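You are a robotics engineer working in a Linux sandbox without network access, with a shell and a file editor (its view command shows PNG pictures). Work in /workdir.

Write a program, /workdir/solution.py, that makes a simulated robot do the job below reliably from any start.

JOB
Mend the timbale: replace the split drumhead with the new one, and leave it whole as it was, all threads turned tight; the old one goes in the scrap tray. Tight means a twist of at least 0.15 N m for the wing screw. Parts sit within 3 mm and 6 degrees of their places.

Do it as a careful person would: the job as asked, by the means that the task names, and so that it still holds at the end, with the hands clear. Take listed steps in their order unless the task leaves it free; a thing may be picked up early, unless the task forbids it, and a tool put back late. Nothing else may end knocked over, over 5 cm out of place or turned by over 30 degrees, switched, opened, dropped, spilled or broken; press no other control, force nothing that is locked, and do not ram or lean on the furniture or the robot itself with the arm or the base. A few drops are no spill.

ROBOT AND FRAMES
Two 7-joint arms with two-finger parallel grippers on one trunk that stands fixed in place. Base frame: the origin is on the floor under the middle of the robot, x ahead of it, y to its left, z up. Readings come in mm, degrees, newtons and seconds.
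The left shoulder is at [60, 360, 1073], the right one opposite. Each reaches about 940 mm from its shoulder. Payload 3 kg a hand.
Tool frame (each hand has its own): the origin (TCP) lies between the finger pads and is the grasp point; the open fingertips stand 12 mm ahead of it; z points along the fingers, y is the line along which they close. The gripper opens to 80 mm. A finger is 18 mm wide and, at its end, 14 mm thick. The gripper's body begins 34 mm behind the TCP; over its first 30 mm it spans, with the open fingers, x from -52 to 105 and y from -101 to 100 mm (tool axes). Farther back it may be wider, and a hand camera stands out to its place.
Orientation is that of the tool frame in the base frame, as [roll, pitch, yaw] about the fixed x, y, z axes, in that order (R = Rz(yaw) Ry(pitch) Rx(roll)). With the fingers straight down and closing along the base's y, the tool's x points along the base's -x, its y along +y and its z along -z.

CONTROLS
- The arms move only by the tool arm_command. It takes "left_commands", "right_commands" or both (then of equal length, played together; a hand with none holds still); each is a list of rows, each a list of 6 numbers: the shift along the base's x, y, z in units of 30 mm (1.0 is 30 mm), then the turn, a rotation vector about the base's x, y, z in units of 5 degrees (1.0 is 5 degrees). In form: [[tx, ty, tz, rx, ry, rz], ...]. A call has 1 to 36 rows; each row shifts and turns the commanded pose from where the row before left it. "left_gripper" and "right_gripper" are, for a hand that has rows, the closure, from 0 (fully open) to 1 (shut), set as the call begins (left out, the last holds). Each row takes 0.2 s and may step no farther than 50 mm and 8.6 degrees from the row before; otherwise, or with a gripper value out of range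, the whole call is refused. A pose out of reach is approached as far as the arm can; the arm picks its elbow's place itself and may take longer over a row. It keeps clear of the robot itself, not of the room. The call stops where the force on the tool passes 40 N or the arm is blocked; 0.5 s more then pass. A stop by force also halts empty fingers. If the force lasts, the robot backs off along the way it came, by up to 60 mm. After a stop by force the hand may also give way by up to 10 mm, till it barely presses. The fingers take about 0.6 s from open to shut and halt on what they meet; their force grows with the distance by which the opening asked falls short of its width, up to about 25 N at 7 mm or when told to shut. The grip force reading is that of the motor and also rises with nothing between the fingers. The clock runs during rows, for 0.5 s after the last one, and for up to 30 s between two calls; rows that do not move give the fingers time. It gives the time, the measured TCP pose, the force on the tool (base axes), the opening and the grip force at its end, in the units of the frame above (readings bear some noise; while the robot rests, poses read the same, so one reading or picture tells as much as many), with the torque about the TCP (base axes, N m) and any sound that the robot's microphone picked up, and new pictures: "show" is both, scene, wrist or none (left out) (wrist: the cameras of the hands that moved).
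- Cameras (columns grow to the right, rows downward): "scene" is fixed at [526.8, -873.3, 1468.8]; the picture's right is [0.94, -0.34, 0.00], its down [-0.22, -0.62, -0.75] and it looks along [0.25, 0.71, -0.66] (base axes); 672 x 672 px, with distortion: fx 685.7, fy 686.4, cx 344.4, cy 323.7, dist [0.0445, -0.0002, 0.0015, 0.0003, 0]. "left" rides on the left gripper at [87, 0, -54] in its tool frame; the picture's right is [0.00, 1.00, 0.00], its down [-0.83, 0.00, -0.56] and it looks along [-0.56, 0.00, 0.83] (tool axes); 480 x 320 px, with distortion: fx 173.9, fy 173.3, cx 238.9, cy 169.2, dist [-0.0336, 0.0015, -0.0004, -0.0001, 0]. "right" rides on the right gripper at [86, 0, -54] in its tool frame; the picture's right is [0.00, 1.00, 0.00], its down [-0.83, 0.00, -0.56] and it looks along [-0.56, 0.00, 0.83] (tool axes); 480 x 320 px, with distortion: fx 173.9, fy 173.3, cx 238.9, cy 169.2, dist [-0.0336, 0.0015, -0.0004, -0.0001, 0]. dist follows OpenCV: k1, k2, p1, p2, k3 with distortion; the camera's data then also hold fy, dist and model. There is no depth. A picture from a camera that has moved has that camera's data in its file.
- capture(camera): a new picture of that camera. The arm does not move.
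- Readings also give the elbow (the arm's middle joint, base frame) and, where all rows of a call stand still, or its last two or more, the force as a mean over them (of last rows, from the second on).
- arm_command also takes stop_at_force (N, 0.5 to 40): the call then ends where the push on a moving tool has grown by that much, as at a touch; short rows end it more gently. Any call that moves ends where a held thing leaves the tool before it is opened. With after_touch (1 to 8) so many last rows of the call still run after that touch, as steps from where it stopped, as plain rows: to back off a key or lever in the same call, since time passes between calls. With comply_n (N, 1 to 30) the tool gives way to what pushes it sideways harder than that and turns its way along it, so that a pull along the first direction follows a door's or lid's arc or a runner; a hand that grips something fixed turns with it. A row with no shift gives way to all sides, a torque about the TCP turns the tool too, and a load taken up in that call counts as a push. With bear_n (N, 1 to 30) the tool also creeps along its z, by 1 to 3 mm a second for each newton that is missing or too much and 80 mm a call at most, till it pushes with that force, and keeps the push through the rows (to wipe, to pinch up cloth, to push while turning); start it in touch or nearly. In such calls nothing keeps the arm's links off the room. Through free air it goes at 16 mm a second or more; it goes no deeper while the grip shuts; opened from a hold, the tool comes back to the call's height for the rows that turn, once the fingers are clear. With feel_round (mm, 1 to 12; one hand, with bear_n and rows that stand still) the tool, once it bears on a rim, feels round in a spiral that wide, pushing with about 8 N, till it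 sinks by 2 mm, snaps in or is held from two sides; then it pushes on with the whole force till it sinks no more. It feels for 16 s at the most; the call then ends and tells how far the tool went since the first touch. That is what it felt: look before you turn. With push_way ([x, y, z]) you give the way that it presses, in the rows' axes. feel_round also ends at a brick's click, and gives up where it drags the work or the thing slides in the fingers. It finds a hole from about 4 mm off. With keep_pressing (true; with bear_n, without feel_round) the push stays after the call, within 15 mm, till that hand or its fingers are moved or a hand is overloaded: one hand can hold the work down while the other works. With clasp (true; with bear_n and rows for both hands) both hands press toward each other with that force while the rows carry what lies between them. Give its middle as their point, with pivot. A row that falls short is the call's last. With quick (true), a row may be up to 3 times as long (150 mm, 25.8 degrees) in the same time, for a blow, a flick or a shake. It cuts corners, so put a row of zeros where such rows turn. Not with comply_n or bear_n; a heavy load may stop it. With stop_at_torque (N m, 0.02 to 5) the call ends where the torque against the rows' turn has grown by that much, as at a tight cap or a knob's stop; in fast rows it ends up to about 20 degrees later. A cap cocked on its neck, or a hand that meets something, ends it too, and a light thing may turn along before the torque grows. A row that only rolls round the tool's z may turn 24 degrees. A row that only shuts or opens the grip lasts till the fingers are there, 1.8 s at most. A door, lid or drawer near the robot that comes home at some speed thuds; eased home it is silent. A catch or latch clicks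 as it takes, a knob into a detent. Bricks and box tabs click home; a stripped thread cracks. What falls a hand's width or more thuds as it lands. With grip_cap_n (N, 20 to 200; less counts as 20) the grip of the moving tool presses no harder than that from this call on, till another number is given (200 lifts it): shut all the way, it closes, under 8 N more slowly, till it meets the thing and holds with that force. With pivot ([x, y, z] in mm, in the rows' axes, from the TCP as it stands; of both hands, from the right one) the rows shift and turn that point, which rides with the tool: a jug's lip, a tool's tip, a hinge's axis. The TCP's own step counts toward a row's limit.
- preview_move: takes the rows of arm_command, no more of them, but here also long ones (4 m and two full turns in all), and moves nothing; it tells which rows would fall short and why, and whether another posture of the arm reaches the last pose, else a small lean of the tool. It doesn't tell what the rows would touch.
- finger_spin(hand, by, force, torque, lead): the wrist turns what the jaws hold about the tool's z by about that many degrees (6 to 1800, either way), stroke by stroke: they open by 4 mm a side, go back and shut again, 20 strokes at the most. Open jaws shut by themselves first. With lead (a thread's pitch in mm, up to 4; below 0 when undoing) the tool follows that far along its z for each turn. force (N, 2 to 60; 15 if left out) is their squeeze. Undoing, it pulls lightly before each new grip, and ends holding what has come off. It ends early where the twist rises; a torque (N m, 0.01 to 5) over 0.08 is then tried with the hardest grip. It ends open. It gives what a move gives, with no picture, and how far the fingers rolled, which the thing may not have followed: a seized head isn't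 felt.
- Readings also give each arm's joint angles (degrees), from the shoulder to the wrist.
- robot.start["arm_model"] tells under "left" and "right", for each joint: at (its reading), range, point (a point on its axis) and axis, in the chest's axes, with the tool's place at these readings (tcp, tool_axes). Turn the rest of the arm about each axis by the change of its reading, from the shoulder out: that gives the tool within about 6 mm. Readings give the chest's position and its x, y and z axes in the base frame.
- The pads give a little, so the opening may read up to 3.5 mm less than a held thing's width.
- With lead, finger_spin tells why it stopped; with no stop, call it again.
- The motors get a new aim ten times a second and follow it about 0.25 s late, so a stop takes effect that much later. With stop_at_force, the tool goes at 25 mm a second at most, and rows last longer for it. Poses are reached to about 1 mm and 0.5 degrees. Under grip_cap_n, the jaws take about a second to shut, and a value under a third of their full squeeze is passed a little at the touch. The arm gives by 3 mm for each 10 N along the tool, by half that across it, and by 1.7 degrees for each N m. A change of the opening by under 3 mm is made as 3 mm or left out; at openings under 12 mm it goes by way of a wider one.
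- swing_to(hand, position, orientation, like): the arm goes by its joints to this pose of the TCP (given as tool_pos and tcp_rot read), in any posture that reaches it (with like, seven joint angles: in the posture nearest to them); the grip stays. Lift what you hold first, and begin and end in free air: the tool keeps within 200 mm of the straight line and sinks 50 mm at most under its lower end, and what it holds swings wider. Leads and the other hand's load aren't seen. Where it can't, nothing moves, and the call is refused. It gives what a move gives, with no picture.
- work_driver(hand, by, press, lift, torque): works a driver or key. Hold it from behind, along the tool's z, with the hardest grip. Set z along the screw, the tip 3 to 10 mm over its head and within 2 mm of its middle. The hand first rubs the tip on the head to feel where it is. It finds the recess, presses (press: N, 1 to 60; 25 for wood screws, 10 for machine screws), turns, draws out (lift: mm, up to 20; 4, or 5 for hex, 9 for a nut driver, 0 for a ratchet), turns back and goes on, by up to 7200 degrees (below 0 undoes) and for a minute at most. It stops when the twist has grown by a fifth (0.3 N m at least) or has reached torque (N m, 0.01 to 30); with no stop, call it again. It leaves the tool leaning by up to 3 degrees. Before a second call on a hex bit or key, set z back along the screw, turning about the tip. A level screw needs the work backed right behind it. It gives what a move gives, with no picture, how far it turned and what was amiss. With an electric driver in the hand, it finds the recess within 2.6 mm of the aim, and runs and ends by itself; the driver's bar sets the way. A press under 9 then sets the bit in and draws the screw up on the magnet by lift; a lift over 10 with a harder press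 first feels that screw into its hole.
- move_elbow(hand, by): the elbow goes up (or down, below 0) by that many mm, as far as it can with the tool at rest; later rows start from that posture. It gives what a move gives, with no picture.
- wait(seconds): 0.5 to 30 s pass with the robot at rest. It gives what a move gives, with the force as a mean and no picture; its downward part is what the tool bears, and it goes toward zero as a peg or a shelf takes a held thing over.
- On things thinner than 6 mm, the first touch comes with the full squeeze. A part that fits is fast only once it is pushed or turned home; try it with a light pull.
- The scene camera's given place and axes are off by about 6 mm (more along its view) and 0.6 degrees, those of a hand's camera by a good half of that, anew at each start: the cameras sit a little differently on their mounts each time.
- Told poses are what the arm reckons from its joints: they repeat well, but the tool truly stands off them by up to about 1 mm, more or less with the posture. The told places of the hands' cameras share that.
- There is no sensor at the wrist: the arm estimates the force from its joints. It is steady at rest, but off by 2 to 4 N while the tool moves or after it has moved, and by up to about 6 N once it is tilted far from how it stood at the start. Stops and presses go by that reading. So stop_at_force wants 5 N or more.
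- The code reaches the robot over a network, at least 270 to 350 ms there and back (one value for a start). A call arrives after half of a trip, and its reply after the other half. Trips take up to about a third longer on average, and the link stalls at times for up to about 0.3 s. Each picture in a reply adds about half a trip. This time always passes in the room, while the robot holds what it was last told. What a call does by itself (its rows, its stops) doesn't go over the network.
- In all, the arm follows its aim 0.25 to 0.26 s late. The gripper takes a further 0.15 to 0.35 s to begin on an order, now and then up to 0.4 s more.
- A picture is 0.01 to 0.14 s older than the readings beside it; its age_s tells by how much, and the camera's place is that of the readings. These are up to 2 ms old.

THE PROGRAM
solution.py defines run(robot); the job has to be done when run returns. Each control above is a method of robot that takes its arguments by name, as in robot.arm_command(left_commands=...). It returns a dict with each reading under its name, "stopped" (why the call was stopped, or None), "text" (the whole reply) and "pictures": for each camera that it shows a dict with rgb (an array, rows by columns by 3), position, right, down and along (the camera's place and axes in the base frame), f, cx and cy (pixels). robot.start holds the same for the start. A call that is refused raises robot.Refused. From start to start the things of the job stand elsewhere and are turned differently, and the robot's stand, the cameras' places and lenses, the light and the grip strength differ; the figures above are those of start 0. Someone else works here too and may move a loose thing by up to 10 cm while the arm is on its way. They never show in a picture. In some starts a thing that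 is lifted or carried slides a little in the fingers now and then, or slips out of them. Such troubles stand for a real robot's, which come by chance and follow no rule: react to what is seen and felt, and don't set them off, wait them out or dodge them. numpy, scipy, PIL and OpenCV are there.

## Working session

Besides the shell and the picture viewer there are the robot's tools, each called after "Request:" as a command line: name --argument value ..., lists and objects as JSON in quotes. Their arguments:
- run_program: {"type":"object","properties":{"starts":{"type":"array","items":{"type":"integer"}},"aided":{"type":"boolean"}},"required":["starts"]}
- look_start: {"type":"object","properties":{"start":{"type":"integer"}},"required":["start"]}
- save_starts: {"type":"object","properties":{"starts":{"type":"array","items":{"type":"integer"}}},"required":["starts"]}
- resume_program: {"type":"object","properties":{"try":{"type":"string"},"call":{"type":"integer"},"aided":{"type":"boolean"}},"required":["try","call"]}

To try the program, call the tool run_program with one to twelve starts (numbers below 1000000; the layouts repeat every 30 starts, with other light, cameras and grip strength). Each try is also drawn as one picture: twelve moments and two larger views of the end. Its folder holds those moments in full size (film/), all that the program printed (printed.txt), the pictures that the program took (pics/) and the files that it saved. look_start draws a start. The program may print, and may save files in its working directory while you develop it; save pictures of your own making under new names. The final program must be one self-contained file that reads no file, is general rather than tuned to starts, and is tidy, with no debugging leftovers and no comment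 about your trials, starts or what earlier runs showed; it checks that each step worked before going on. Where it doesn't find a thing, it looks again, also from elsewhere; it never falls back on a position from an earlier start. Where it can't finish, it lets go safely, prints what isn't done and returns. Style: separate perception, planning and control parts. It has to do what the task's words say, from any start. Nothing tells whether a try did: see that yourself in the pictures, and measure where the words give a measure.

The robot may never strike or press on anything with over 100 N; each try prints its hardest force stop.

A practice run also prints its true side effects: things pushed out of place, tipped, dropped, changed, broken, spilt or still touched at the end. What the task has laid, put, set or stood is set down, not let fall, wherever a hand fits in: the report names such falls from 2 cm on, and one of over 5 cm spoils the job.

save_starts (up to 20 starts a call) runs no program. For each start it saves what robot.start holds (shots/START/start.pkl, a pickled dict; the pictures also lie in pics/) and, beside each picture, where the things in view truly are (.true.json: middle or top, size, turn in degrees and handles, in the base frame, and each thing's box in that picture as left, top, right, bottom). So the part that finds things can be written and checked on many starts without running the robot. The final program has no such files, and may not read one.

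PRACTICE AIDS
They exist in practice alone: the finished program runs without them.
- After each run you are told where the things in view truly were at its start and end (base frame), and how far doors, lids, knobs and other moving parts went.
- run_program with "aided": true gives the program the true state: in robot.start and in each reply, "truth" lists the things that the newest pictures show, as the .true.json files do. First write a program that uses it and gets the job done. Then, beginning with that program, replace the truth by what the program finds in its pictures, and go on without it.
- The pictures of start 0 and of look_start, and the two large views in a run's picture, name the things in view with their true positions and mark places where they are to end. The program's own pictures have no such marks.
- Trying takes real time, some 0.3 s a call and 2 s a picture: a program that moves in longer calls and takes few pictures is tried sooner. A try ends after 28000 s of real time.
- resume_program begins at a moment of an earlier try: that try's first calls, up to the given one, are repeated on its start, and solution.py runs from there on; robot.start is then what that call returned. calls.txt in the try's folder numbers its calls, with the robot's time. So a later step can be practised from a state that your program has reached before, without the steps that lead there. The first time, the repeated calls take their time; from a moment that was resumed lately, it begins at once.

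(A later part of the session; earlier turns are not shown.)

```bash
cd /workdir && cat src/20_view.py src/22_fit.py src/24_camera.py
```

```text
# ====================================================================================== perception

class View:
    """One picture of a hand camera, with the camera's pose and the pixels its own hand hides."""

    def __init__(self, picture, camera, tool, opening):
        self.camera, self.tool, self.opening = camera, tool, opening
        self.focal = np.array([picture["f"], picture.get("fy", picture["f"])], float)
        self.centre = np.array([picture["cx"], picture["cy"]], float)
        self.lens = np.array(picture.get("dist", np.zeros(5)), float)
        rgb = np.asarray(picture["rgb"], np.float32)[..., :3] / 255
        self.lab = cv2.GaussianBlur(cv2.cvtColor(rgb, cv2.COLOR_RGB2Lab), (0, 0), 0.6)
        self.clear = self._clear_pixels()

    def project(self, points):
        local = self.camera.into(points)
        depth = np.maximum(local[..., 2], 1e-3)
        x, y = np.clip(local[..., 0] / depth, -2.5, 2.5), np.clip(local[..., 1] / depth, -2.5, 2.5)
        k1, k2, p1, p2, k3 = self.lens
        r2 = x * x + y * y
        radial = 1 + r2 * (k1 + r2 * (k2 + r2 * k3))
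        u = x * radial + 2 * p1 * x * y + p2 * (r2 + 2 * x * x)
        v = y * radial + 2 * p2 * x * y + p1 * (r2 + 2 * y * y)
        return np.stack([u, v], -1) * self.focal + self.centre

    def top_view(self, level, middle, reach, step):
        """The picture redrawn on a level plane: the plane's points, their colours, and which of them show."""
        offsets = np.stack(np.meshgrid(span(reach[0], step), span(reach[1], step), [0.0], indexing="ij"), -1)
        points = at_height(middle, level) + offsets[:, :, 0]
        pixels = self.project(points)
        return points, self.sample(pixels), self.shows(pixels)

    def darkness(self, points):
        """How black each point looks (0 to 1); a hidden point counts as half."""
        pixels = self.project(points)
        bright = np.percentile(self.lab[..., 0], 75)
        return np.where(self.shows(pixels), np.clip(3.0 - 5.0 * self.sample(pixels)[..., 0] / bright, 0, 1), 0.5)

    def sample(self, pixels):
        """Lab colours at these pixels."""
        return self._look_up(self.lab, pixels, cv2.INTER_CUBIC, cv2.BORDER_REPLICATE)

    def shows(self, pixels):
        return self._look_up(self.clear, pixels, cv2.INTER_NEAREST, cv2.BORDER_CONSTANT)[..., 0] > 0

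    @staticmethod
    def _look_up(image, pixels, interpolation, border):
        grid = np.asarray(pixels, np.float32)
        flat = grid.reshape(-1, grid.shape[-2], 2)
        return cv2.remap(image, flat, None, interpolation, borderMode=border).reshape(*grid.shape[:-1], -1)

    def _clear_pixels(self):
        clear = np.zeros(self.lab.shape[:2], np.uint8)
        clear[2:int(0.9 * len(clear)), 2:-2] = 1
        for side in (-1, 1):
            corners = [(x, side * (self.opening / 2 + y), z) for x in (-11, 11) for y, z in FINGER_SECTION]
            cv2.fillConvexPoly(clear, cv2.convexHull(self.project(self.tool.out(corners)).astype(np.int32)), 0)
        return clear


class Edges:
    """Points on a part's edges, in its own frame, with the edges' directions.

    Where `dark` is set, the edge runs anticlockwise, as the camera sees it, round the darker side.
    """

    def __init__(self, points, directions, dark):
        self.points, self.directions = np.reshape(points, (-1, 3)), np.reshape(directions, (-1, 3))
        self.dark = np.broadcast_to(dark, len(self.points))

    def __add__(self, other):
        return Edges(np.vstack([self.points, other.points]), np.vstack([self.directions, other.directions]),
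                     np.r_[self.dark, other.dark])

    def where(self, keep):
        return Edges(self.points[keep], self.directions[keep], self.dark[keep])

    @classmethod
    def line(cls, start, end, spacing, dark=False):
        run = np.subtract(end, start, dtype=float)
        count = max(1, int(np.linalg.norm(run) / spacing))
        return cls(start + np.outer((np.arange(count) + 0.5) / count, run), np.tile(run, (count, 1)), dark)

    @classmethod
    def loop(cls, corners, spacing, dark=False):
        runs = np.roll(corners, -1, 0) - corners
        lengths = np.linalg.norm(runs, axis=1)
        ends = np.cumsum(lengths)
        marks = np.arange(spacing / 2, ends[-1], spacing)
        side = np.searchsorted(ends, marks)
        share = 1 - (ends[side] - marks) / lengths[side]
        return cls(corners[side] + share[:, None] * runs[side], runs[side], dark)

    @classmethod
    def silhouette(cls, corners, eye, spacing, dark=False):
        """The outline of the corners' convex hull as seen from the eye."""
        ahead = unit(corners.mean(0) - eye)
        across = unit(np.cross(ahead, np.eye(3)[np.argmin(np.abs(ahead))]))
        rays = corners - eye
        flat = rays @ np.c_[across, np.cross(across, ahead)] / np.maximum(rays @ ahead, 1e-3)[:, None]
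        return cls.loop(corners[cv2.convexHull(flat.astype(np.float32), returnPoints=False)[:, 0]], spacing, dark)


def circle(radius, z, count=72):
    """Corners of a level circle, anticlockwise from above."""
    angles = np.arange(count) * 2 * np.pi / count
    return np.c_[radius * np.cos(angles), radius * np.sin(angles), np.full(count, z)]


def edge_normals(view, edges, pose):
    """The edge points' pixels, and the unit normals there, pointing away from the darker side."""
    pixels = view.project(pose.out(edges.points))
    along = unit(view.project(pose.out(edges.points + 0.1 * unit(edges.directions))) - pixels)
    return pixels, along[:, ::-1] * [-1, 1]


def contrast_of(step, dark):
    """The strength of steps in Lab colour; across a dark edge only a rise in lightness counts."""
    return np.where(dark, 0.4 * np.maximum(step[..., 0], 0), np.linalg.norm(step * [1.0, 1.5, 1.5], axis=-1))


def distinctness(contrast):
    return contrast ** 2 / (contrast ** 2 + 5.0 ** 2)


def match_edges(view, edges, pose, reach, masked):
    """Look for each model edge in the picture, about `reach` pixels to either side of where it should be.

    Returns the points in view, their normals in the picture, how far along these the edge lies,
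    and how distinct it is (0 to 1).
    """
    pixels, normals = edge_normals(view, edges, pose)
    if masked:
        keep = view.shows(pixels)
        edges, pixels, normals = edges.where(keep), pixels[keep], normals[keep]
    if not len(pixels):
        return edges.points, normals, np.zeros(0), np.zeros(0)
    steps = span(2.5 * reach + 2, 0.5)
    probes = pixels[:, None] + steps[:, None] * normals[:, None]
    along = normals[:, None, ::-1] * [1, -1]
    profile = sum(view.sample(probes + side * along) for side in (-0.8, 0.0, 0.8)) / 3
    contrast = contrast_of(profile[:, 2:] - profile[:, :-2], edges.dark[:, None])
    before, middle, after = contrast[:, :-2], contrast[:, 1:-1], contrast[:, 2:]
    place = steps[2:-2] + 0.25 * (before - after) / np.minimum(before - 2 * middle + after, -1e-6)
    distinct = np.where((middle >= before) & (middle > after), distinctness(middle), 0)
    best = np.arange(len(pixels)), np.argmax(distinct * np.exp(-0.5 * (steps[2:-2] / reach) ** 2), axis=1)
    return edges.points, normals, np.where(distinct[best] > 0, place[best], 0), distinct[best]


def fit_outline(views, outline, guess, spread, reach=3.0, masked=True):
    """Move a part from a guessed pose until its outline lies on the edges in the pictures.

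    outline(eye) gives the Edges seen from a point of the part's frame. spread says how far the guess may be
    off along and about the part's axes. Returns the pose and the share of the outline that was found.
    """
    spread = np.maximum(spread, 1e-3)
    step, support = np.zeros(6), 0.0
    for width in np.r_[np.repeat(np.geomspace(reach, 1.0, 4), 3), 1.0, 1.0]:
        pose = guess.nudged(step)
        nudged = [guess.nudged(step + 0.01 * axis) for axis in np.eye(6)]
        normal_matrix, pull, found = np.diag(spread ** -2.0), -step / spread ** 2, []
        for view in views:
            points, normals, offset, distinct = match_edges(view, outline(pose.into(view.camera.p)), pose, width, masked)
            pixels = view.project(pose.out(points))
            slopes = np.array([np.sum((view.project(n.out(points)) - pixels) * normals, 1) / 0.01 for n in nudged])
            weight = distinct / (1 + (offset / (0.7 * width)) ** 2) ** 2 / width
            normal_matrix = normal_matrix + (slopes * weight) @ slopes.T
            pull = pull + (slopes * weight) @ offset
            found.append(distinct * np.exp(-0.5 * offset ** 2))
        step = step + np.linalg.solve(normal_matrix, pull)
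        found = np.concatenate(found)
        support = found.sum() / max(len(found), 12)
    return guess.nudged(step), support


def span(reach, step):
    return np.arange(-(reach // step), reach // step + 1) * step


def trial_points(points, xs, ys, zs, yaws):
    """Every combination of these shifts and turns as a step for Pose.nudged, and the points moved by each."""
    steps = np.array(list(itertools.product(xs, ys, zs, [0], [0], yaws)), float)
    return steps, np.einsum("kij,nj->kni", turn(steps[:, 3:]), points) + steps[:, None, :3]


def search_outline(views, outline, guess, xs, ys, zs=(0,), yaws=(0,)):
    """The best of these shifts and turns of a guessed pose, as a start for fit_outline."""
    score = 0.0
    for view in views:
        edges = outline(guess.into(view.camera.p))
        normals = edge_normals(view, edges, guess)[1]
        steps, points = trial_points(edges.points, xs, ys, zs, yaws)
        pixels = view.project(guess.out(points))
        contrast = contrast_of(view.sample(pixels + normals) - view.sample(pixels - normals), edges.dark)
        score = score + np.where(view.shows(pixels), distinctness(contrast / 3), 0.2).sum(1)
    return guess.nudged(steps[np.argmax(score)])


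def pad_edges(opening):
    """The edges of the two black finger pads that stand out clearly, in the tool's frame."""
    lines = []
    for side in (-1, 1):
        corners = (PAD_OUTLINE + [0, opening / 2, 0]) * [1, side, 1]
        for start, end in zip(corners, corners[1:]):
            start, end = (start, end)[::-side]
            lines.append(Edges.line(start + 0.15 * (end - start), end + 0.15 * (start - end), 1.0, dark=True))
    return sum(lines[1:], lines[0])


def camera_mount(view):
    """The camera's true pose on its hand, from where the finger pads show; None if they are not clear."""
    eye = view.tool.into(view.camera.p)
    edges = pad_edges(view.opening)
    edges.points = edges.points - eye
    told = view.tool @ Pose(eye)
    normals = edge_normals(view, edges, told)[1]
    steps, points = trial_points(edges.points, span(12, 1), span(8, 1), span(12, 1), [0])
    pixels = view.project(told.out(points))
    outside, inside = view.sample(pixels + 1.5 * normals)[..., 0], view.sample(pixels - 1.5 * normals)[..., 0]
    score = np.clip(outside - inside, -5, 20) - 0.3 * np.maximum(inside - 25, 0)
    guess = told.nudged(steps[np.argmax(score.mean(1))])
    pose, support = fit_outline([view], lambda _: edges, guess, [3, 3, 3, 0.1, 0.1, 0.1], reach=2, masked=False)
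    return Pose(eye) @ pose.inverse() @ view.camera if support > 0.35 else None


class HandCamera:
    """Turns a hand camera's pictures into views, and learns from the first few how it sits on its mount."""

    def __init__(self):
        self.told_mounts, self.seen_mounts = [], []

    def view(self, picture, tool, opening):
        told = Pose(picture["position"], orthonormal(np.transpose([picture[k] for k in ("right", "down", "along")])))
        self.told_mounts.append(tool.inverse() @ told)
        tool = told @ Pose.mean(self.told_mounts).inverse()
        if len(self.seen_mounts) < 5 and opening > 75:
            mount = camera_mount(View(picture, told, tool, opening))
            if mount is not None:
                self.seen_mounts.append(mount)
        if not self.seen_mounts:
            return View(picture, told, tool, opening)
        middle = np.median([mount.p for mount in self.seen_mounts], 0)
        return View(picture, tool @ Pose(middle, Pose.mean(self.told_mounts).R), tool, opening)
```

```bash
cd /workdir && cat src/26_find.py
```

```text
def head_outline(eye):
    corners = np.vstack([circle(HEAD_RADIUS, 0), circle(HEAD_RADIUS, RING_HEIGHT), circle(FILM_RADIUS, FILM_HEIGHT)])
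    return Edges.silhouette(corners, eye, 4.0) + Edges.loop(circle(FILM_RADIUS, FILM_HEIGHT), 6.0)


def hoop_outline(eye):
    corners = np.vstack([circle(radius, z) for radius, z in HOOP_PROFILE])
    return Edges.silhouette(corners, eye, 4.0) + Edges.loop(circle(HOOP_BORE, HOOP_HEIGHT), 6.0)


def outer_arcs(radius, z, share):
    """The outward parts of four small circles round the screws' places."""
    arcs = []
    for place in SCREW_PLACES:
        edges = Edges.loop(circle(radius, z, 24) + place, 1.5)
        arcs.append(edges.where((edges.points - place) @ unit(place) > radius * math.cos(math.pi * share)))
    return sum(arcs[1:], arcs[0])


def ear_outline(_):
    return outer_arcs(EAR_RADIUS, EAR_HEIGHT, 0.6)


def lug_outline(eye):
    """The lugs' tops, as far as a head on the shell would not hide them."""
    edges = outer_arcs(LUG_RADIUS, -LUG_DEPTH, 0.75) + outer_arcs(LUG_MOUTH, -LUG_DEPTH, 1.0)
    passing = edges.points + (eye - edges.points) * (LUG_DEPTH - 2) / (eye[2] + LUG_DEPTH)
    return edges.where(np.hypot(passing[:, 0], passing[:, 1]) > HEAD_RADIUS + 1)


def rim_outline(_):
    return Edges.loop(circle(SHELL_RADIUS, -0.5), 4.0)


def wing_outline(eye):
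    return Edges.silhouette(WING_CORNERS, eye, 1.2, dark=True)


def find_discs(view, level):
    """Rough poses of level round things of a head's size, best first; `level` is any height near theirs."""
    step = 2.5
    points, lab, shown = view.top_view(level, view.tool.p + 80 * view.tool.R[:, 0], (480, 480), step)
    lab = cv2.GaussianBlur(lab * np.float32([1.0, 1.5, 1.5]), (0, 0), 0.8)
    slope = np.gradient(lab, axis=0) + 1j * np.gradient(lab, axis=1)
    doubled = np.sum(slope ** 2, axis=-1) * ndimage.binary_erosion(shown)
    doubled = doubled / (np.abs(doubled) + 9.0)
    offsets = span(130, step)[:, None] + 1j * span(130, step)
    radii = np.arange(60.0, 125.0, step)
    votes = []
    for radius in radii:
        ring = np.exp(-0.5 * ((np.abs(offsets) - radius) / step) ** 2)
        votes.append(signal.fftconvolve(doubled, ring * np.exp(-2j * np.angle(offsets)) / ring.sum(), "same").real)
    best, size = np.max(votes, 0), radii[np.argmax(votes, 0)]
    peaks = np.argwhere((best == ndimage.maximum_filter(best, 21)) & (best > 0.15))
    peaks = sorted(map(tuple, peaks), key=lambda peak: -best[peak])[:5]
    return [Pose(view.camera.p + (points[peak] - view.camera.p) * 81.0 / size[peak]) for peak in peaks]


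def fit_round(views, outline, guess, slack, tilt):
    """Fit a round part that lies within `slack` of a guess; returns its pose and the share of it found."""
    step = max(1.5, slack / 7)
    start = search_outline(views, outline, guess, span(slack, step), span(slack, step), span(slack, 2 * step))
    return fit_outline(views, outline, start, [4, 4, 4, tilt, tilt, 0])


def is_split(views, head):
    """Whether a head's film shows a black tear."""
    film = head.out(np.vstack([circle(radius, FILM_HEIGHT, 4 * radius) for radius in range(4, 50, 3)]))
    return np.median([np.mean(view.darkness(film) > 0.75) for view in views]) > 0.01


def locate_head(views, guess, slack=8.0):
    pose, support = fit_round(views, head_outline, guess, slack, tilt=3.0)
    return pose if support > 0.42 else None


def turn_to_wings(views, hoop):
    """The hoop turned by the least that brings the screws' places onto the wings, and how black these show."""
    wings = np.vstack([SCREW_PLACES + (WING_OVER_HOOP + rise) * UP for rise in (-7, -3, 1)])
    steps, points = trial_points(wings, [0], [0], [0], np.arange(-45, 45))
    dark = np.mean([view.darkness(hoop.out(points)) for view in views], (0, 2))
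    dark = ndimage.gaussian_filter1d(dark, 3, mode="wrap")
    return hoop.nudged(steps[np.argmax(dark)]), np.ptp(dark)


def locate_hoop(views, guess, slack=8.0):
    pose, support = fit_round(views, hoop_outline, guess, slack, tilt=2.0)
    pose, wings = turn_to_wings(views, pose)
    if support < 0.4 or wings < 0.2:
        return None
    pose = search_outline(views, ear_outline, pose, [0], [0], [0], span(4, 0.5))
    return fit_outline(views, lambda eye: hoop_outline(eye) + ear_outline(eye), pose, [2, 2, 2, 2, 2, 2], 1.5)[0]


def locate_wing(views, guess, slack=6.0):
    """A wing's pose, its x along the wing, from views on different sides of it."""
    inside = np.array([(x, y, z) for x in (-13, -8, 0, 8, 13) for y in (-1.8, 1.8) for z in (-1.5, -9)])
    steps, points = trial_points(inside, span(slack, 1.5), span(slack, 1.5), span(9, 3), np.arange(0, 180, 10))
    dark = np.mean([view.darkness(Pose(guess).out(points)) for view in views], (0, 2))
    start = Pose(guess).nudged(steps[np.argmax(dark - 0.002 * np.linalg.norm(steps[:, :3], axis=1))])
    pose, support = fit_outline(views, wing_outline, start, [3, 3, 3, 1.5, 1.5, 10])
    return pose if support > 0.22 else None


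def fit_rim(views, guess, slack):
    start = search_outline(views, rim_outline, guess, span(slack, 1.5), span(slack, 1.5))
    return fit_outline(views, rim_outline, start, [3, 3, 0, 0, 0, 0], reach=2)


def locate_shell(views, guess, slack=12.0):
    """The standing shell's pose from its rim and its lugs, with or without a head on it."""
    pose, _ = fit_rim(views, guess, slack)
    start = search_outline(views, lug_outline, pose, [0], [0], [0], span(45, 0.5))
    start = search_outline(views, lug_outline, start, span(4, 1), span(4, 1), [0], span(3, 0.5))
    pose, support = fit_outline(views, lug_outline, start, [2, 2, 0, 0, 0, 2], reach=1.5)
    return Pose.level(pose.p, wrap(pose.yaw, 90)) if support > 0.35 else None


def locate_tray(views, guess):
    return find_tray(views, guess.p[2] - TRAY_HEIGHT)


def locate_rack(views, guess):
    return find_rack(views, guess.p[2] - RACK_HEIGHT)


def find_hoop(views, level):
    """The hoop, anywhere in the views: a disc of its size with four black wings round it."""
    rated = []
    for view in views:
        for disc, scale in itertools.product(find_discs(view, level), np.arange(0.84, 1.1, 0.04)):
            guess = Pose(view.camera.p + (disc.p - view.camera.p) * scale - 12 * UP)
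            guess = search_outline([view], hoop_outline, guess, span(12, 3), span(12, 3))
            pose, support = fit_outline(views, hoop_outline, guess, [4, 4, 4, 0, 0, 0], reach=1.5)
            rated.append((support + turn_to_wings(views, pose)[1], pose))
    return locate_hoop(views, max(rated, key=lambda entry: entry[0])[1], 3.0) if rated else None


def find_head(views, level, split):
    for view in views:
        for disc in find_discs(view, level):
            head = locate_head([view], disc - 8 * UP, 14.0)
            if head is not None and is_split([view], head) == split:
                return head
    return None


def find_shell(views, board):
    level = board + SHELL_HEIGHT
    fits = [fit_rim(views, Pose(at_height(disc.p, level)), 24) for view in views for disc in find_discs(view, level)]
    pose, support = max(fits, key=lambda fit: fit[1], default=(None, 0))
    return pose if support > 0.4 else None


def find_tray(views, board):
    """The red square tray that stands on the board."""
    for view in views:
        points, lab, shown = view.top_view(board + TRAY_HEIGHT, view.tool.p, (480, 480), 2.0)
        red = ndimage.binary_opening(shown & (lab[..., 1] > 22) & (lab[..., 1] > 0.95 * lab[..., 2]), iterations=2)
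        labels, count = ndimage.label(red)
        for label in range(1, count + 1):
            middle, sides, yaw = cv2.minAreaRect(points[labels == label][:, :2].astype(np.float32))
            if np.all(np.abs(np.array(sides) - TRAY_WIDTH - 5) < 22):
                guess = Pose.level(at_height(middle, board + TRAY_HEIGHT), wrap(yaw, 90))
                return fit_outline([view], tray_outline, guess, [6, 6, 0, 0, 0, 3], reach=5)[0]
    return None


def tray_outline(eye):
    corners = [(x * half, y * half, z) for x in (-1, 1) for y in (-1, 1)
               for half, z in ((TRAY_WIDTH / 2, 0), (TRAY_WIDTH / 2 - 2, -TRAY_HEIGHT))]
    return Edges.silhouette(np.array(corners), eye, 6.0)


def find_rack(views, board):
    """The rack, by its row of four holes; its x points across it, away from the robot."""
    for view in views:
        points, lab, shown = view.top_view(board + RACK_HEIGHT, view.tool.p, (300, 300), 1.0)
        light = lab[..., 0]
        surround = ndimage.grey_closing(light, size=(1, 11))
        surround = np.minimum(surround, ndimage.grey_closing(light, size=(11, 1)))
        hole = cv2.GaussianBlur((surround - light) / (surround + 20) * shown, (0, 0), 1.5)
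        peaks = np.argwhere((hole == ndimage.maximum_filter(hole, 9)) & (hole > 0.08))
        spots = np.array([points[tuple(peak)] for peak in sorted(peaks, key=lambda peak: -hole[tuple(peak)])[:150]])
        rows = []
        for first, last in itertools.combinations(spots, 2):
            if abs(gap(first, last) - np.ptp(RACK_HOLES)) < 5:
                middle, along = (first + last) / 2, unit(last - first)
                inner = middle + np.outer(RACK_HOLES[1:3], along)
                miss = np.linalg.norm(spots[:, None] - inner, axis=-1).min(0).max()
                between = view.sample(view.project(middle + np.outer([-60, -50, -40, -10, 0, 10, 40, 50, 60], along)))
                if miss < 2.5 and between[:, 1:].std(0).max() < 5 and between[:, 2].mean() > 8:
                    rows.append((miss, Pose.level(middle, wrap(bearing(along) + 90, 180))))
        if rows:
            return min(rows, key=lambda row: row[0])[1]
    return None
```

```bash
cd /workdir && cat src/30_planning.py src/40_control.py
```

```text
# ======================================================================================== planning
# `side` is 1 for the left arm and -1 for the right one; a course is the level direction the fingers point in.

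FINGERS_DOWN = np.diag([-1.0, 1.0, -1.0])


def shoulder(side):
    return SHOULDER * [1, side, 1]


def azimuth(side, point):
    return bearing(point - shoulder(side))


def upright(side, point, yaw):
    """Tool pose with the fingers down, leaning outward no more than the arm needs to reach the point."""
    out = heading(azimuth(side, point))
    for lean in range(36):
        leaning = turn(lean * np.cross(out, UP))
        wrist = point + leaning @ (WRIST_ABOVE * UP - WRIST_BEHIND * out)
        if np.linalg.norm(wrist - shoulder(side)) <= ARM_REACH:
            break
    return Pose(point, leaning @ turn(yaw * UP) @ FINGERS_DOWN)


def sideways(side, course, tilt):
    """Tool axes with one finger over the other, tilted down along a course, the camera toward the robot."""
    along = turn(tilt * heading(course + 90)) @ heading(course)
    across = -side * heading(course + 90)
    return np.c_[across, np.cross(along, across), along]


def posture(side, pose):
    """Joint angles near which the arm takes this pose comfortably."""
    if pose.tilt > 45:
        return SIDEWAYS_POSTURE
    way = azimuth(side, pose.p)
    return [-side * way, 25, 0, 105, 0, 50, wrap(side * (pose.yaw + 180 - way), 360, ROLL_MIDDLE)]


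def middle_yaw(side, point):
    """The yaw at which an upright hand over the point has its wrist in the middle of its range."""
    return azimuth(side, point) + side * ROLL_MIDDLE


def split_turn(start, goal, roll_near):
    """The turn between two tool poses, as a tipping of the tool's z and a roll about it near roll_near."""
    axis = np.cross(start.R[:, 2], goal.R[:, 2])
    tipping = unit(axis) * math.degrees(math.atan2(np.linalg.norm(axis), start.R[:, 2] @ goal.R[:, 2]))
    return tipping, wrap(bearing((turn(tipping) @ start.R).T @ goal.R[:, 0]), 360, roll_near)


def rows_for(start, shift, tipping, roll, count):
    """The rows of arm_command that make this move from a pose in equal steps."""
    axes = [turn(tipping * k / count) @ start.R @ turn(roll * k / count * UP) for k in range(count + 1)]
    return [np.r_[shift / count / 30, turn_vector(after @ before.T) / 5].tolist()
            for before, after in zip(axes, axes[1:])]


def wing_grasp(side, wing, hoop, yaw):
    """Tool pose round a wing, with the fingertips just clear of the hoop."""
    pose = upright(side, at_height(wing.p, hoop.p[2] + WING_OVER_HOOP - 1), yaw)
    return pose + 0.4 * pose.tilt * UP


def hoop_grasp(side, droop=0.0):
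    """Tool pose, in the hoop's frame, that pinches a flat of its wall; a carried hoop droops from the pinch."""
    out = heading(side * (90 - HOOP_FLAT))
    axes = turn(droop * np.cross(UP, out)) @ turn(-side * HOOP_FLAT * UP) @ FINGERS_DOWN
    return Pose(HOOP_WALL * out + (HOOP_HEIGHT + 2.5) * UP, axes)


def parking_place(rack):
    """Where the hoop rests on the rack, with its screws hanging down on both sides."""
    return rack @ Pose([6.0, 0.0, 0.0])


def on_pad(side, edge, course, tilt, depth, opening=WIDE_OPEN):
    """Tool pose in which a head's lower edge lies on the lower pad, `depth` behind the fingertip."""
    axes = sideways(side, course, tilt)
    return Pose(edge + axes @ [0, -side * opening / 2, depth - FINGERTIP], axes)


def near_edge(head, course):
    """The point of a head's lower edge that a hand on this course meets first."""
    return head.out(-HEAD_RADIUS * unit(heading(course) @ head.R * [1, 1, 0]))


def scoop(side, head, course, board, depth):
    """Tool poses that bring the lower finger before a head's edge, under it, up to it, and raise it.

    The hand tilts steeply where it would otherwise touch the board, and flattens as the edge comes up.
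    """
    edge, way = near_edge(head, course), heading(course)
    tilt = np.interp(edge[2] - board, [30, 60], [33, 15])
    lift, draw = np.interp(tilt, [15, 33], [10, 17]), np.interp(tilt, [15, 33], [0, 3])
    under = on_pad(side, edge - 2.5 * UP, course, tilt, depth)
    return (under - 22 * way, under, on_pad(side, edge + 3 * UP, course, tilt, depth),
            on_pad(side, edge + lift * UP - draw * way, course, min(tilt, 18), depth))


def laying_down(side, tray):
    """Openings and tool poses that stand a head's far edge in the tray and let its near edge down on the pad."""
    course = tray.yaw - side * 45
    way = heading(course)
    stages = []
    for opening, slope, tilt, push in ((RING_HEIGHT, 30, 30, 0), (25, 26, 30, 2), (50, 22, 30, 4),
                                       (WIDE_OPEN, 17, 30, 6), (WIDE_OPEN, 8, 36, 7)):
        far_edge = tray.p - TRAY_DEPTH * UP + (HEAD_RADIUS - 7 + push) * way
        edge = far_edge + 2 * HEAD_RADIUS * (math.sin(math.radians(slope)) * UP - math.cos(math.radians(slope)) * way)
        stages.append((opening, on_pad(side, edge, course, tilt, HELD_DEPTH, opening)))
    return stages


def hooking(side, shell, course):
    """Tool poses that hook a tilted head's far side over the shell's rim and draw it back against it."""
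    tilt, way = 14, heading(course)
    along, normal = (turn(tilt * heading(course + 90)) @ np.c_[way, UP]).T
    film = shell.p + 9 * way + (72 * math.tan(math.radians(tilt)) - 4) * UP
    hooked = on_pad(side, film - HEAD_RADIUS * along - HEAD_DEPTH * normal, course, tilt, HELD_DEPTH, RING_HEIGHT)
    return hooked, hooked - 7.5 * way


def sits_on(part, shell, depth):
    """Whether a head or the hoop sits level, in the middle of the shell, with its foot `depth` under the rim."""
    return part.tilt < 1.7 and gap(part.p, shell.p) < 3.5 and abs(shell.p[2] - part.p[2] - depth) < 2.7


def lies_in(head, tray):
    offset = tray.into(head.p)
    return head.tilt < 4 and offset[2] < 6 - TRAY_DEPTH and np.abs(offset[:2]).max() < TRAY_WIDTH / 2 - HEAD_RADIUS + 8


# ========================================================================================= control

class Trouble(Exception):
    """Something did not go as planned."""


class Hand:
    """One arm with its gripper and its camera."""

    def __init__(self, robot, name):
        self.robot, self.name, self.side = robot, name, 1 if name == "left" else -1
        self.camera, self.readings = HandCamera(), dict(robot.start)
        self.asked_opening, self.trail = WIDE_OPEN, []
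        self._view(robot.start)

    @property
    def pose(self):
        axes = Rotation.from_euler("xyz", self._reading("tcp_rot"), degrees=True).as_matrix()
        return Pose(self._reading("tool_pos"), axes)

    @property
    def opening(self):
        return self._reading("opening")

    def look(self):
        return self._view(self._note(self.robot.capture(camera=self.name)))

    def survey(self, point, height, yaws=(0, -88, -175)):
        """Views of a point from this far above it, with the camera on different sides."""
        views = []
        for yaw in yaws:
            self.move(upright(self.side, point + height * UP, self.side * yaw), opening=WIDE_OPEN)
            views.append(self.look())
        return views

    def jaws(self, opening, squeeze=200):
        self._play([[0.0] * 6], opening, grip_cap_n=squeeze)

    def move(self, goal, step=40.0, turn_step=8.0, opening=None):
        """Go straight to a pose, by at most `step` mm and `turn_step` degrees a row."""
        self.trail.clear()
        self._go(goal, step, turn_step, opening)

    def advance(self, goal, step=40.0, turn_step=8.0, opening=None, **options):
        """Like move, but remember the way for back_out."""
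        self.trail.append((self.pose, self.asked_opening if opening is None else opening))
        self._go(goal, step, turn_step, opening, **options)

    def back_out(self):
        """Retrace the latest advances, which puts a held thing back where it was, and rise clear."""
        trail, self.trail = self.trail, []
        for pose, opening in reversed(trail):
            if opening != self.asked_opening:
                self.jaws(opening)
            with contextlib.suppress(Trouble):
                self._go(pose, step=np.clip(np.linalg.norm(pose.p - self.pose.p) / 10, 4, 15), turn_step=4)
        self.rise()

    def rise(self):
        pose = self.pose
        if pose.p[2] < TRAVEL_HEIGHT - 20:
            top = at_height(pose.p, TRAVEL_HEIGHT)
            self.move(Pose(top, pose.R) if pose.tilt > 45 else upright(self.side, top, pose.yaw + 180), step=30)

    def swing(self, goal):
        """Go to a pose high over the work by the joints, into a comfortable posture."""
        self.trail.clear()
        self.rise()
        angles = Rotation.from_matrix(goal.R).as_euler("xyz", degrees=True)
        self._note(self.robot.swing_to(hand=self.name, position=goal.p.tolist(), orientation=angles.tolist(),
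                                       like=[float(angle) for angle in posture(self.side, goal)]))
        self._check_arrival(goal)

    def go_home(self):
        home = upright(self.side, HOME * [1, self.side, 1], 0)
        if gap(self.pose.p, home.p) > 20:
            self.swing(home)

    def roll(self, goal, opening=None, pause=1, step=23.0, **options):
        """Set the jaws, steady the tool on the goal's axis for `pause` rows, then roll about it to the goal.

        Returns whether the roll was stopped early.
        """
        start = self.pose
        tipping, roll = self._turn_to(goal)
        count = max(1, math.ceil(abs(roll) / step))
        rows = rows_for(start, goal.p - start.p, tipping, 0.0, pause) if pause else []
        return self._play(rows + rows_for(goal, np.zeros(3), np.zeros(3), roll, count), opening, **options)

    def let_go(self, opening):
        """Open the jaws at rest; returns the upward pull and the twist that the hand had been exerting."""
        self._note(self.robot.wait(seconds=0.5))
        pull, twist = self._reading("wrist_force")[2], self._reading("torque")[2]
        self.jaws(opening)
        return self._reading("wrist_force")[2] - pull, twist - self._reading("torque")[2]

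    def _go(self, goal, step, turn_step, opening=None, **options):
        start = self.pose
        tipping, roll = self._turn_to(goal)
        shift = goal.p - start.p
        count = math.ceil(max(1, np.linalg.norm(shift) / step, math.hypot(np.linalg.norm(tipping), roll) / turn_step))
        self._play(rows_for(start, shift, tipping, roll, count), opening, **options)
        self._check_arrival(goal)

    def _turn_to(self, goal):
        """The tipping and the roll that lead to the goal and keep the wrist within its range."""
        sweep = azimuth(self.side, goal.p) - azimuth(self.side, self.pose.p)
        return split_turn(self.pose, goal, self.side * (self._reading("joint angles")[6] - ROLL_MIDDLE) - sweep)

    def _check_arrival(self, goal):
        if self.readings.get("stopped"):
            raise Trouble(f"the {self.name} hand met something in its way")
        if np.linalg.norm(goal.p - self.pose.p) > 10:
            raise Trouble(f"the {self.name} hand cannot reach its goal")

    def _play(self, rows, opening, **options):
        if opening is not None:
            self.asked_opening = opening
            options[f"{self.name}_gripper"] = 1 - opening / WIDE_OPEN
        for first in range(0, len(rows), 36):
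            reply = self._note(self.robot.arm_command(**{f"{self.name}_commands": rows[first:first + 36]}, **options))
            if reply["stopped"]:
                return True
        return False

    def _note(self, reply):
        self.readings.update(reply)
        return reply

    def _reading(self, key):
        return self.readings[f"{self.name}_{key}"]

    def _view(self, reply):
        return self.camera.view(reply["pictures"][self.name], self.pose, self.opening)


class WingTurner:
    """Turns one wing screw by half turns of the wrist; between them the jaws open and pass back round the wing.

    Quick half turns are made with the jaws as a loose slot, so that they do not push the drum about.
    """

    CLEAR, SLOT = 36.0, 9.0

    def __init__(self, hand, wing, hoop, direction):
        """Put the open jaws round the wing; direction is 1 to undo it and -1 to drive it in."""
        self.hand, self.wing, self.hoop, self.direction = hand, wing, hoop, direction
        middle = middle_yaw(hand.side, wing.p)
        self.yaw, self.end = wrap(wing.yaw, 180, middle - 60 * direction), middle + 90 * direction
        hand.move(self._grasp() + 36 * UP, opening=self.CLEAR)
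        hand.advance(self._grasp(), step=6, stop_at_force=15)

    def start(self):
        """Turn the first 60 degrees slowly in a firm grip, and on to the end of the wrist's stroke."""
        self._grip()
        self._roll(self.yaw + 60 * self.direction, step=6)
        self._roll(self.end, opening=self.SLOT, pause=4)

    def spin(self, half_turns):
        for _ in range(half_turns):
            self._go_back()
            self._roll(self.end, opening=self.SLOT, pause=4)

    def is_free(self):
        """Whether the screw follows a light pull."""
        self._grip()
        self.hand.advance(self._grasp() + 4 * UP, step=1.4)
        pull, _ = self.hand.let_go(self.CLEAR)
        return pull < 3.5

    def tighten(self, limit):
        """Turn slowly in a light grip until the screw is tight; returns the angle it took, or None past the limit."""
        turned, slack = 0.0, self._grip(squeeze=20)
        while turned < limit:
            if abs(self.end - self.yaw) < 10:
                self._go_back()
                slack = self._grip(squeeze=20)
            before = self.yaw
            stopped = self._roll(max(self.end, self.yaw - 30), pause=0, step=6, stop_at_torque=0.3)
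            turned += max(before - self.yaw, 2)
            if stopped or self.hand.opening > slack + 1:
                if self.hand.let_go(self.CLEAR)[1] > TIGHT_TWIST:
                    return turned
                slack = min(slack + 0.4, self._grip(squeeze=20))
        return None

    def leave(self):
        self.hand.jaws(self.CLEAR)
        self.hand.move(self.hand.pose + 40 * UP, step=14)

    def _grasp(self):
        return wing_grasp(self.hand.side, self.wing, self.hoop, self.yaw)

    def _grip(self, squeeze=200):
        self.hand.jaws(0, squeeze)
        if not 4 < self.hand.opening < 12:
            raise Trouble("the fingers do not hold a wing screw")
        return self.hand.opening

    def _go_back(self):
        self._roll(self.yaw - 180 * self.direction, opening=self.CLEAR, pause=3)

    def _roll(self, yaw, **options):
        self.yaw = yaw
        stopped = self.hand.roll(self._grasp(), **options)
        if stopped:
            self.yaw += split_turn(self.hand.pose, self._grasp(), 0)[1]
            if "stop_at_torque" not in options:
                raise Trouble("a wing screw does not turn")
        return stopped


def carry(hand, goal, what, step=20.0):
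    """Advance with a pinched thing, and make sure that it is still there."""
    hand.advance(goal, step, turn_step=4)
    if hand.opening < 1:
        hand.trail.clear()
        raise Trouble(f"{what} slipped out of the fingers")


def move_hoop(hand, hoop, place):
    """Pinch the hoop's wall, lift it with its screws hanging in it, and set it down in another place."""
    pinch, goal = hoop @ hoop_grasp(hand.side), place @ hoop_grasp(hand.side, droop=1.3)
    height = max(pinch.p[2], goal.p[2]) + 85
    hand.move(pinch + 60 * UP, opening=24)
    hand.advance(pinch + 20 * UP, step=14)
    hand.advance(pinch, step=5)
    hand.jaws(0)
    if not 1 < hand.opening < 5:
        raise Trouble("the fingers do not hold the hoop")
    hand.advance(pinch + 25 * UP, step=4, stop_at_force=14)
    carry(hand, Pose(at_height(pinch.p, height), pinch.R), "the hoop", step=14)
    carry(hand, Pose(at_height(goal.p, height), goal.R), "the hoop")
    carry(hand, goal + 22 * UP, "the hoop", step=14)
    hand.advance(goal, step=2)
    hand.jaws(24)
    hand.move(goal + 60 * UP, step=12)


def pick_head(hand, head, course, board):
    """Raise a head's edge on the lower finger and pinch it by its ring alone, then lift it."""
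    ready = scoop(hand.side, head, course, board, SCOOP_DEPTH)[0]
    hand.swing(Pose(at_height(ready.p - 20 * heading(course), TRAVEL_HEIGHT), ready.R))
    hand.advance(ready + 40 * UP - 20 * heading(course), step=25, opening=WIDE_OPEN)
    hand.advance(ready, step=12)
    head = locate_head([hand.look()], head)
    if head is None:
        raise Trouble("a drumhead is no longer where it was")
    for pose in scoop(hand.side, head, course, board, SCOOP_DEPTH)[1:]:
        hand.advance(pose, step=4, turn_step=3)
    hand.look()
    hand.jaws(0)
    if not 4.5 < hand.opening < 7.4:
        raise Trouble("the fingers do not hold a drumhead by its ring")
    carry(hand, hand.pose + 4 * heading(course) + 30 * UP, "a drumhead", step=6)
    carry(hand, Pose(at_height(hand.pose.p, board + 205), sideways(hand.side, course, 15)), "a drumhead", step=15)


def bring_head(hand, goal):
    """Carry the pinched head over to a pose and down to it."""
    carry(hand, Pose(at_height(goal.p, max(hand.pose.p[2], goal.p[2] + 60)), goal.R), "a drumhead")
    carry(hand, goal + 18 * UP, "a drumhead", step=14)
    hand.advance(goal, step=4)


def lay_head_in_tray(hand, tray):
    (_, standing), *stages = laying_down(hand.side, tray)
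    bring_head(hand, standing)
    for opening, pose in stages:
        hand.jaws(opening)
        hand.move(pose, step=5, turn_step=2)
    hand.move(pose - 22 * pose.R[:, 2], step=6)


def seat_head(hand, shell, course):
    hooked, drawn = hooking(hand.side, shell, course)
    bring_head(hand, hooked)
    hand.advance(drawn, step=2)
    hand.jaws(WIDE_OPEN)
    hand.move(drawn - 16 * heading(course) - 2 * UP, step=5)
    hand.move(drawn - 30 * heading(course) + 60 * UP, step=12)
```

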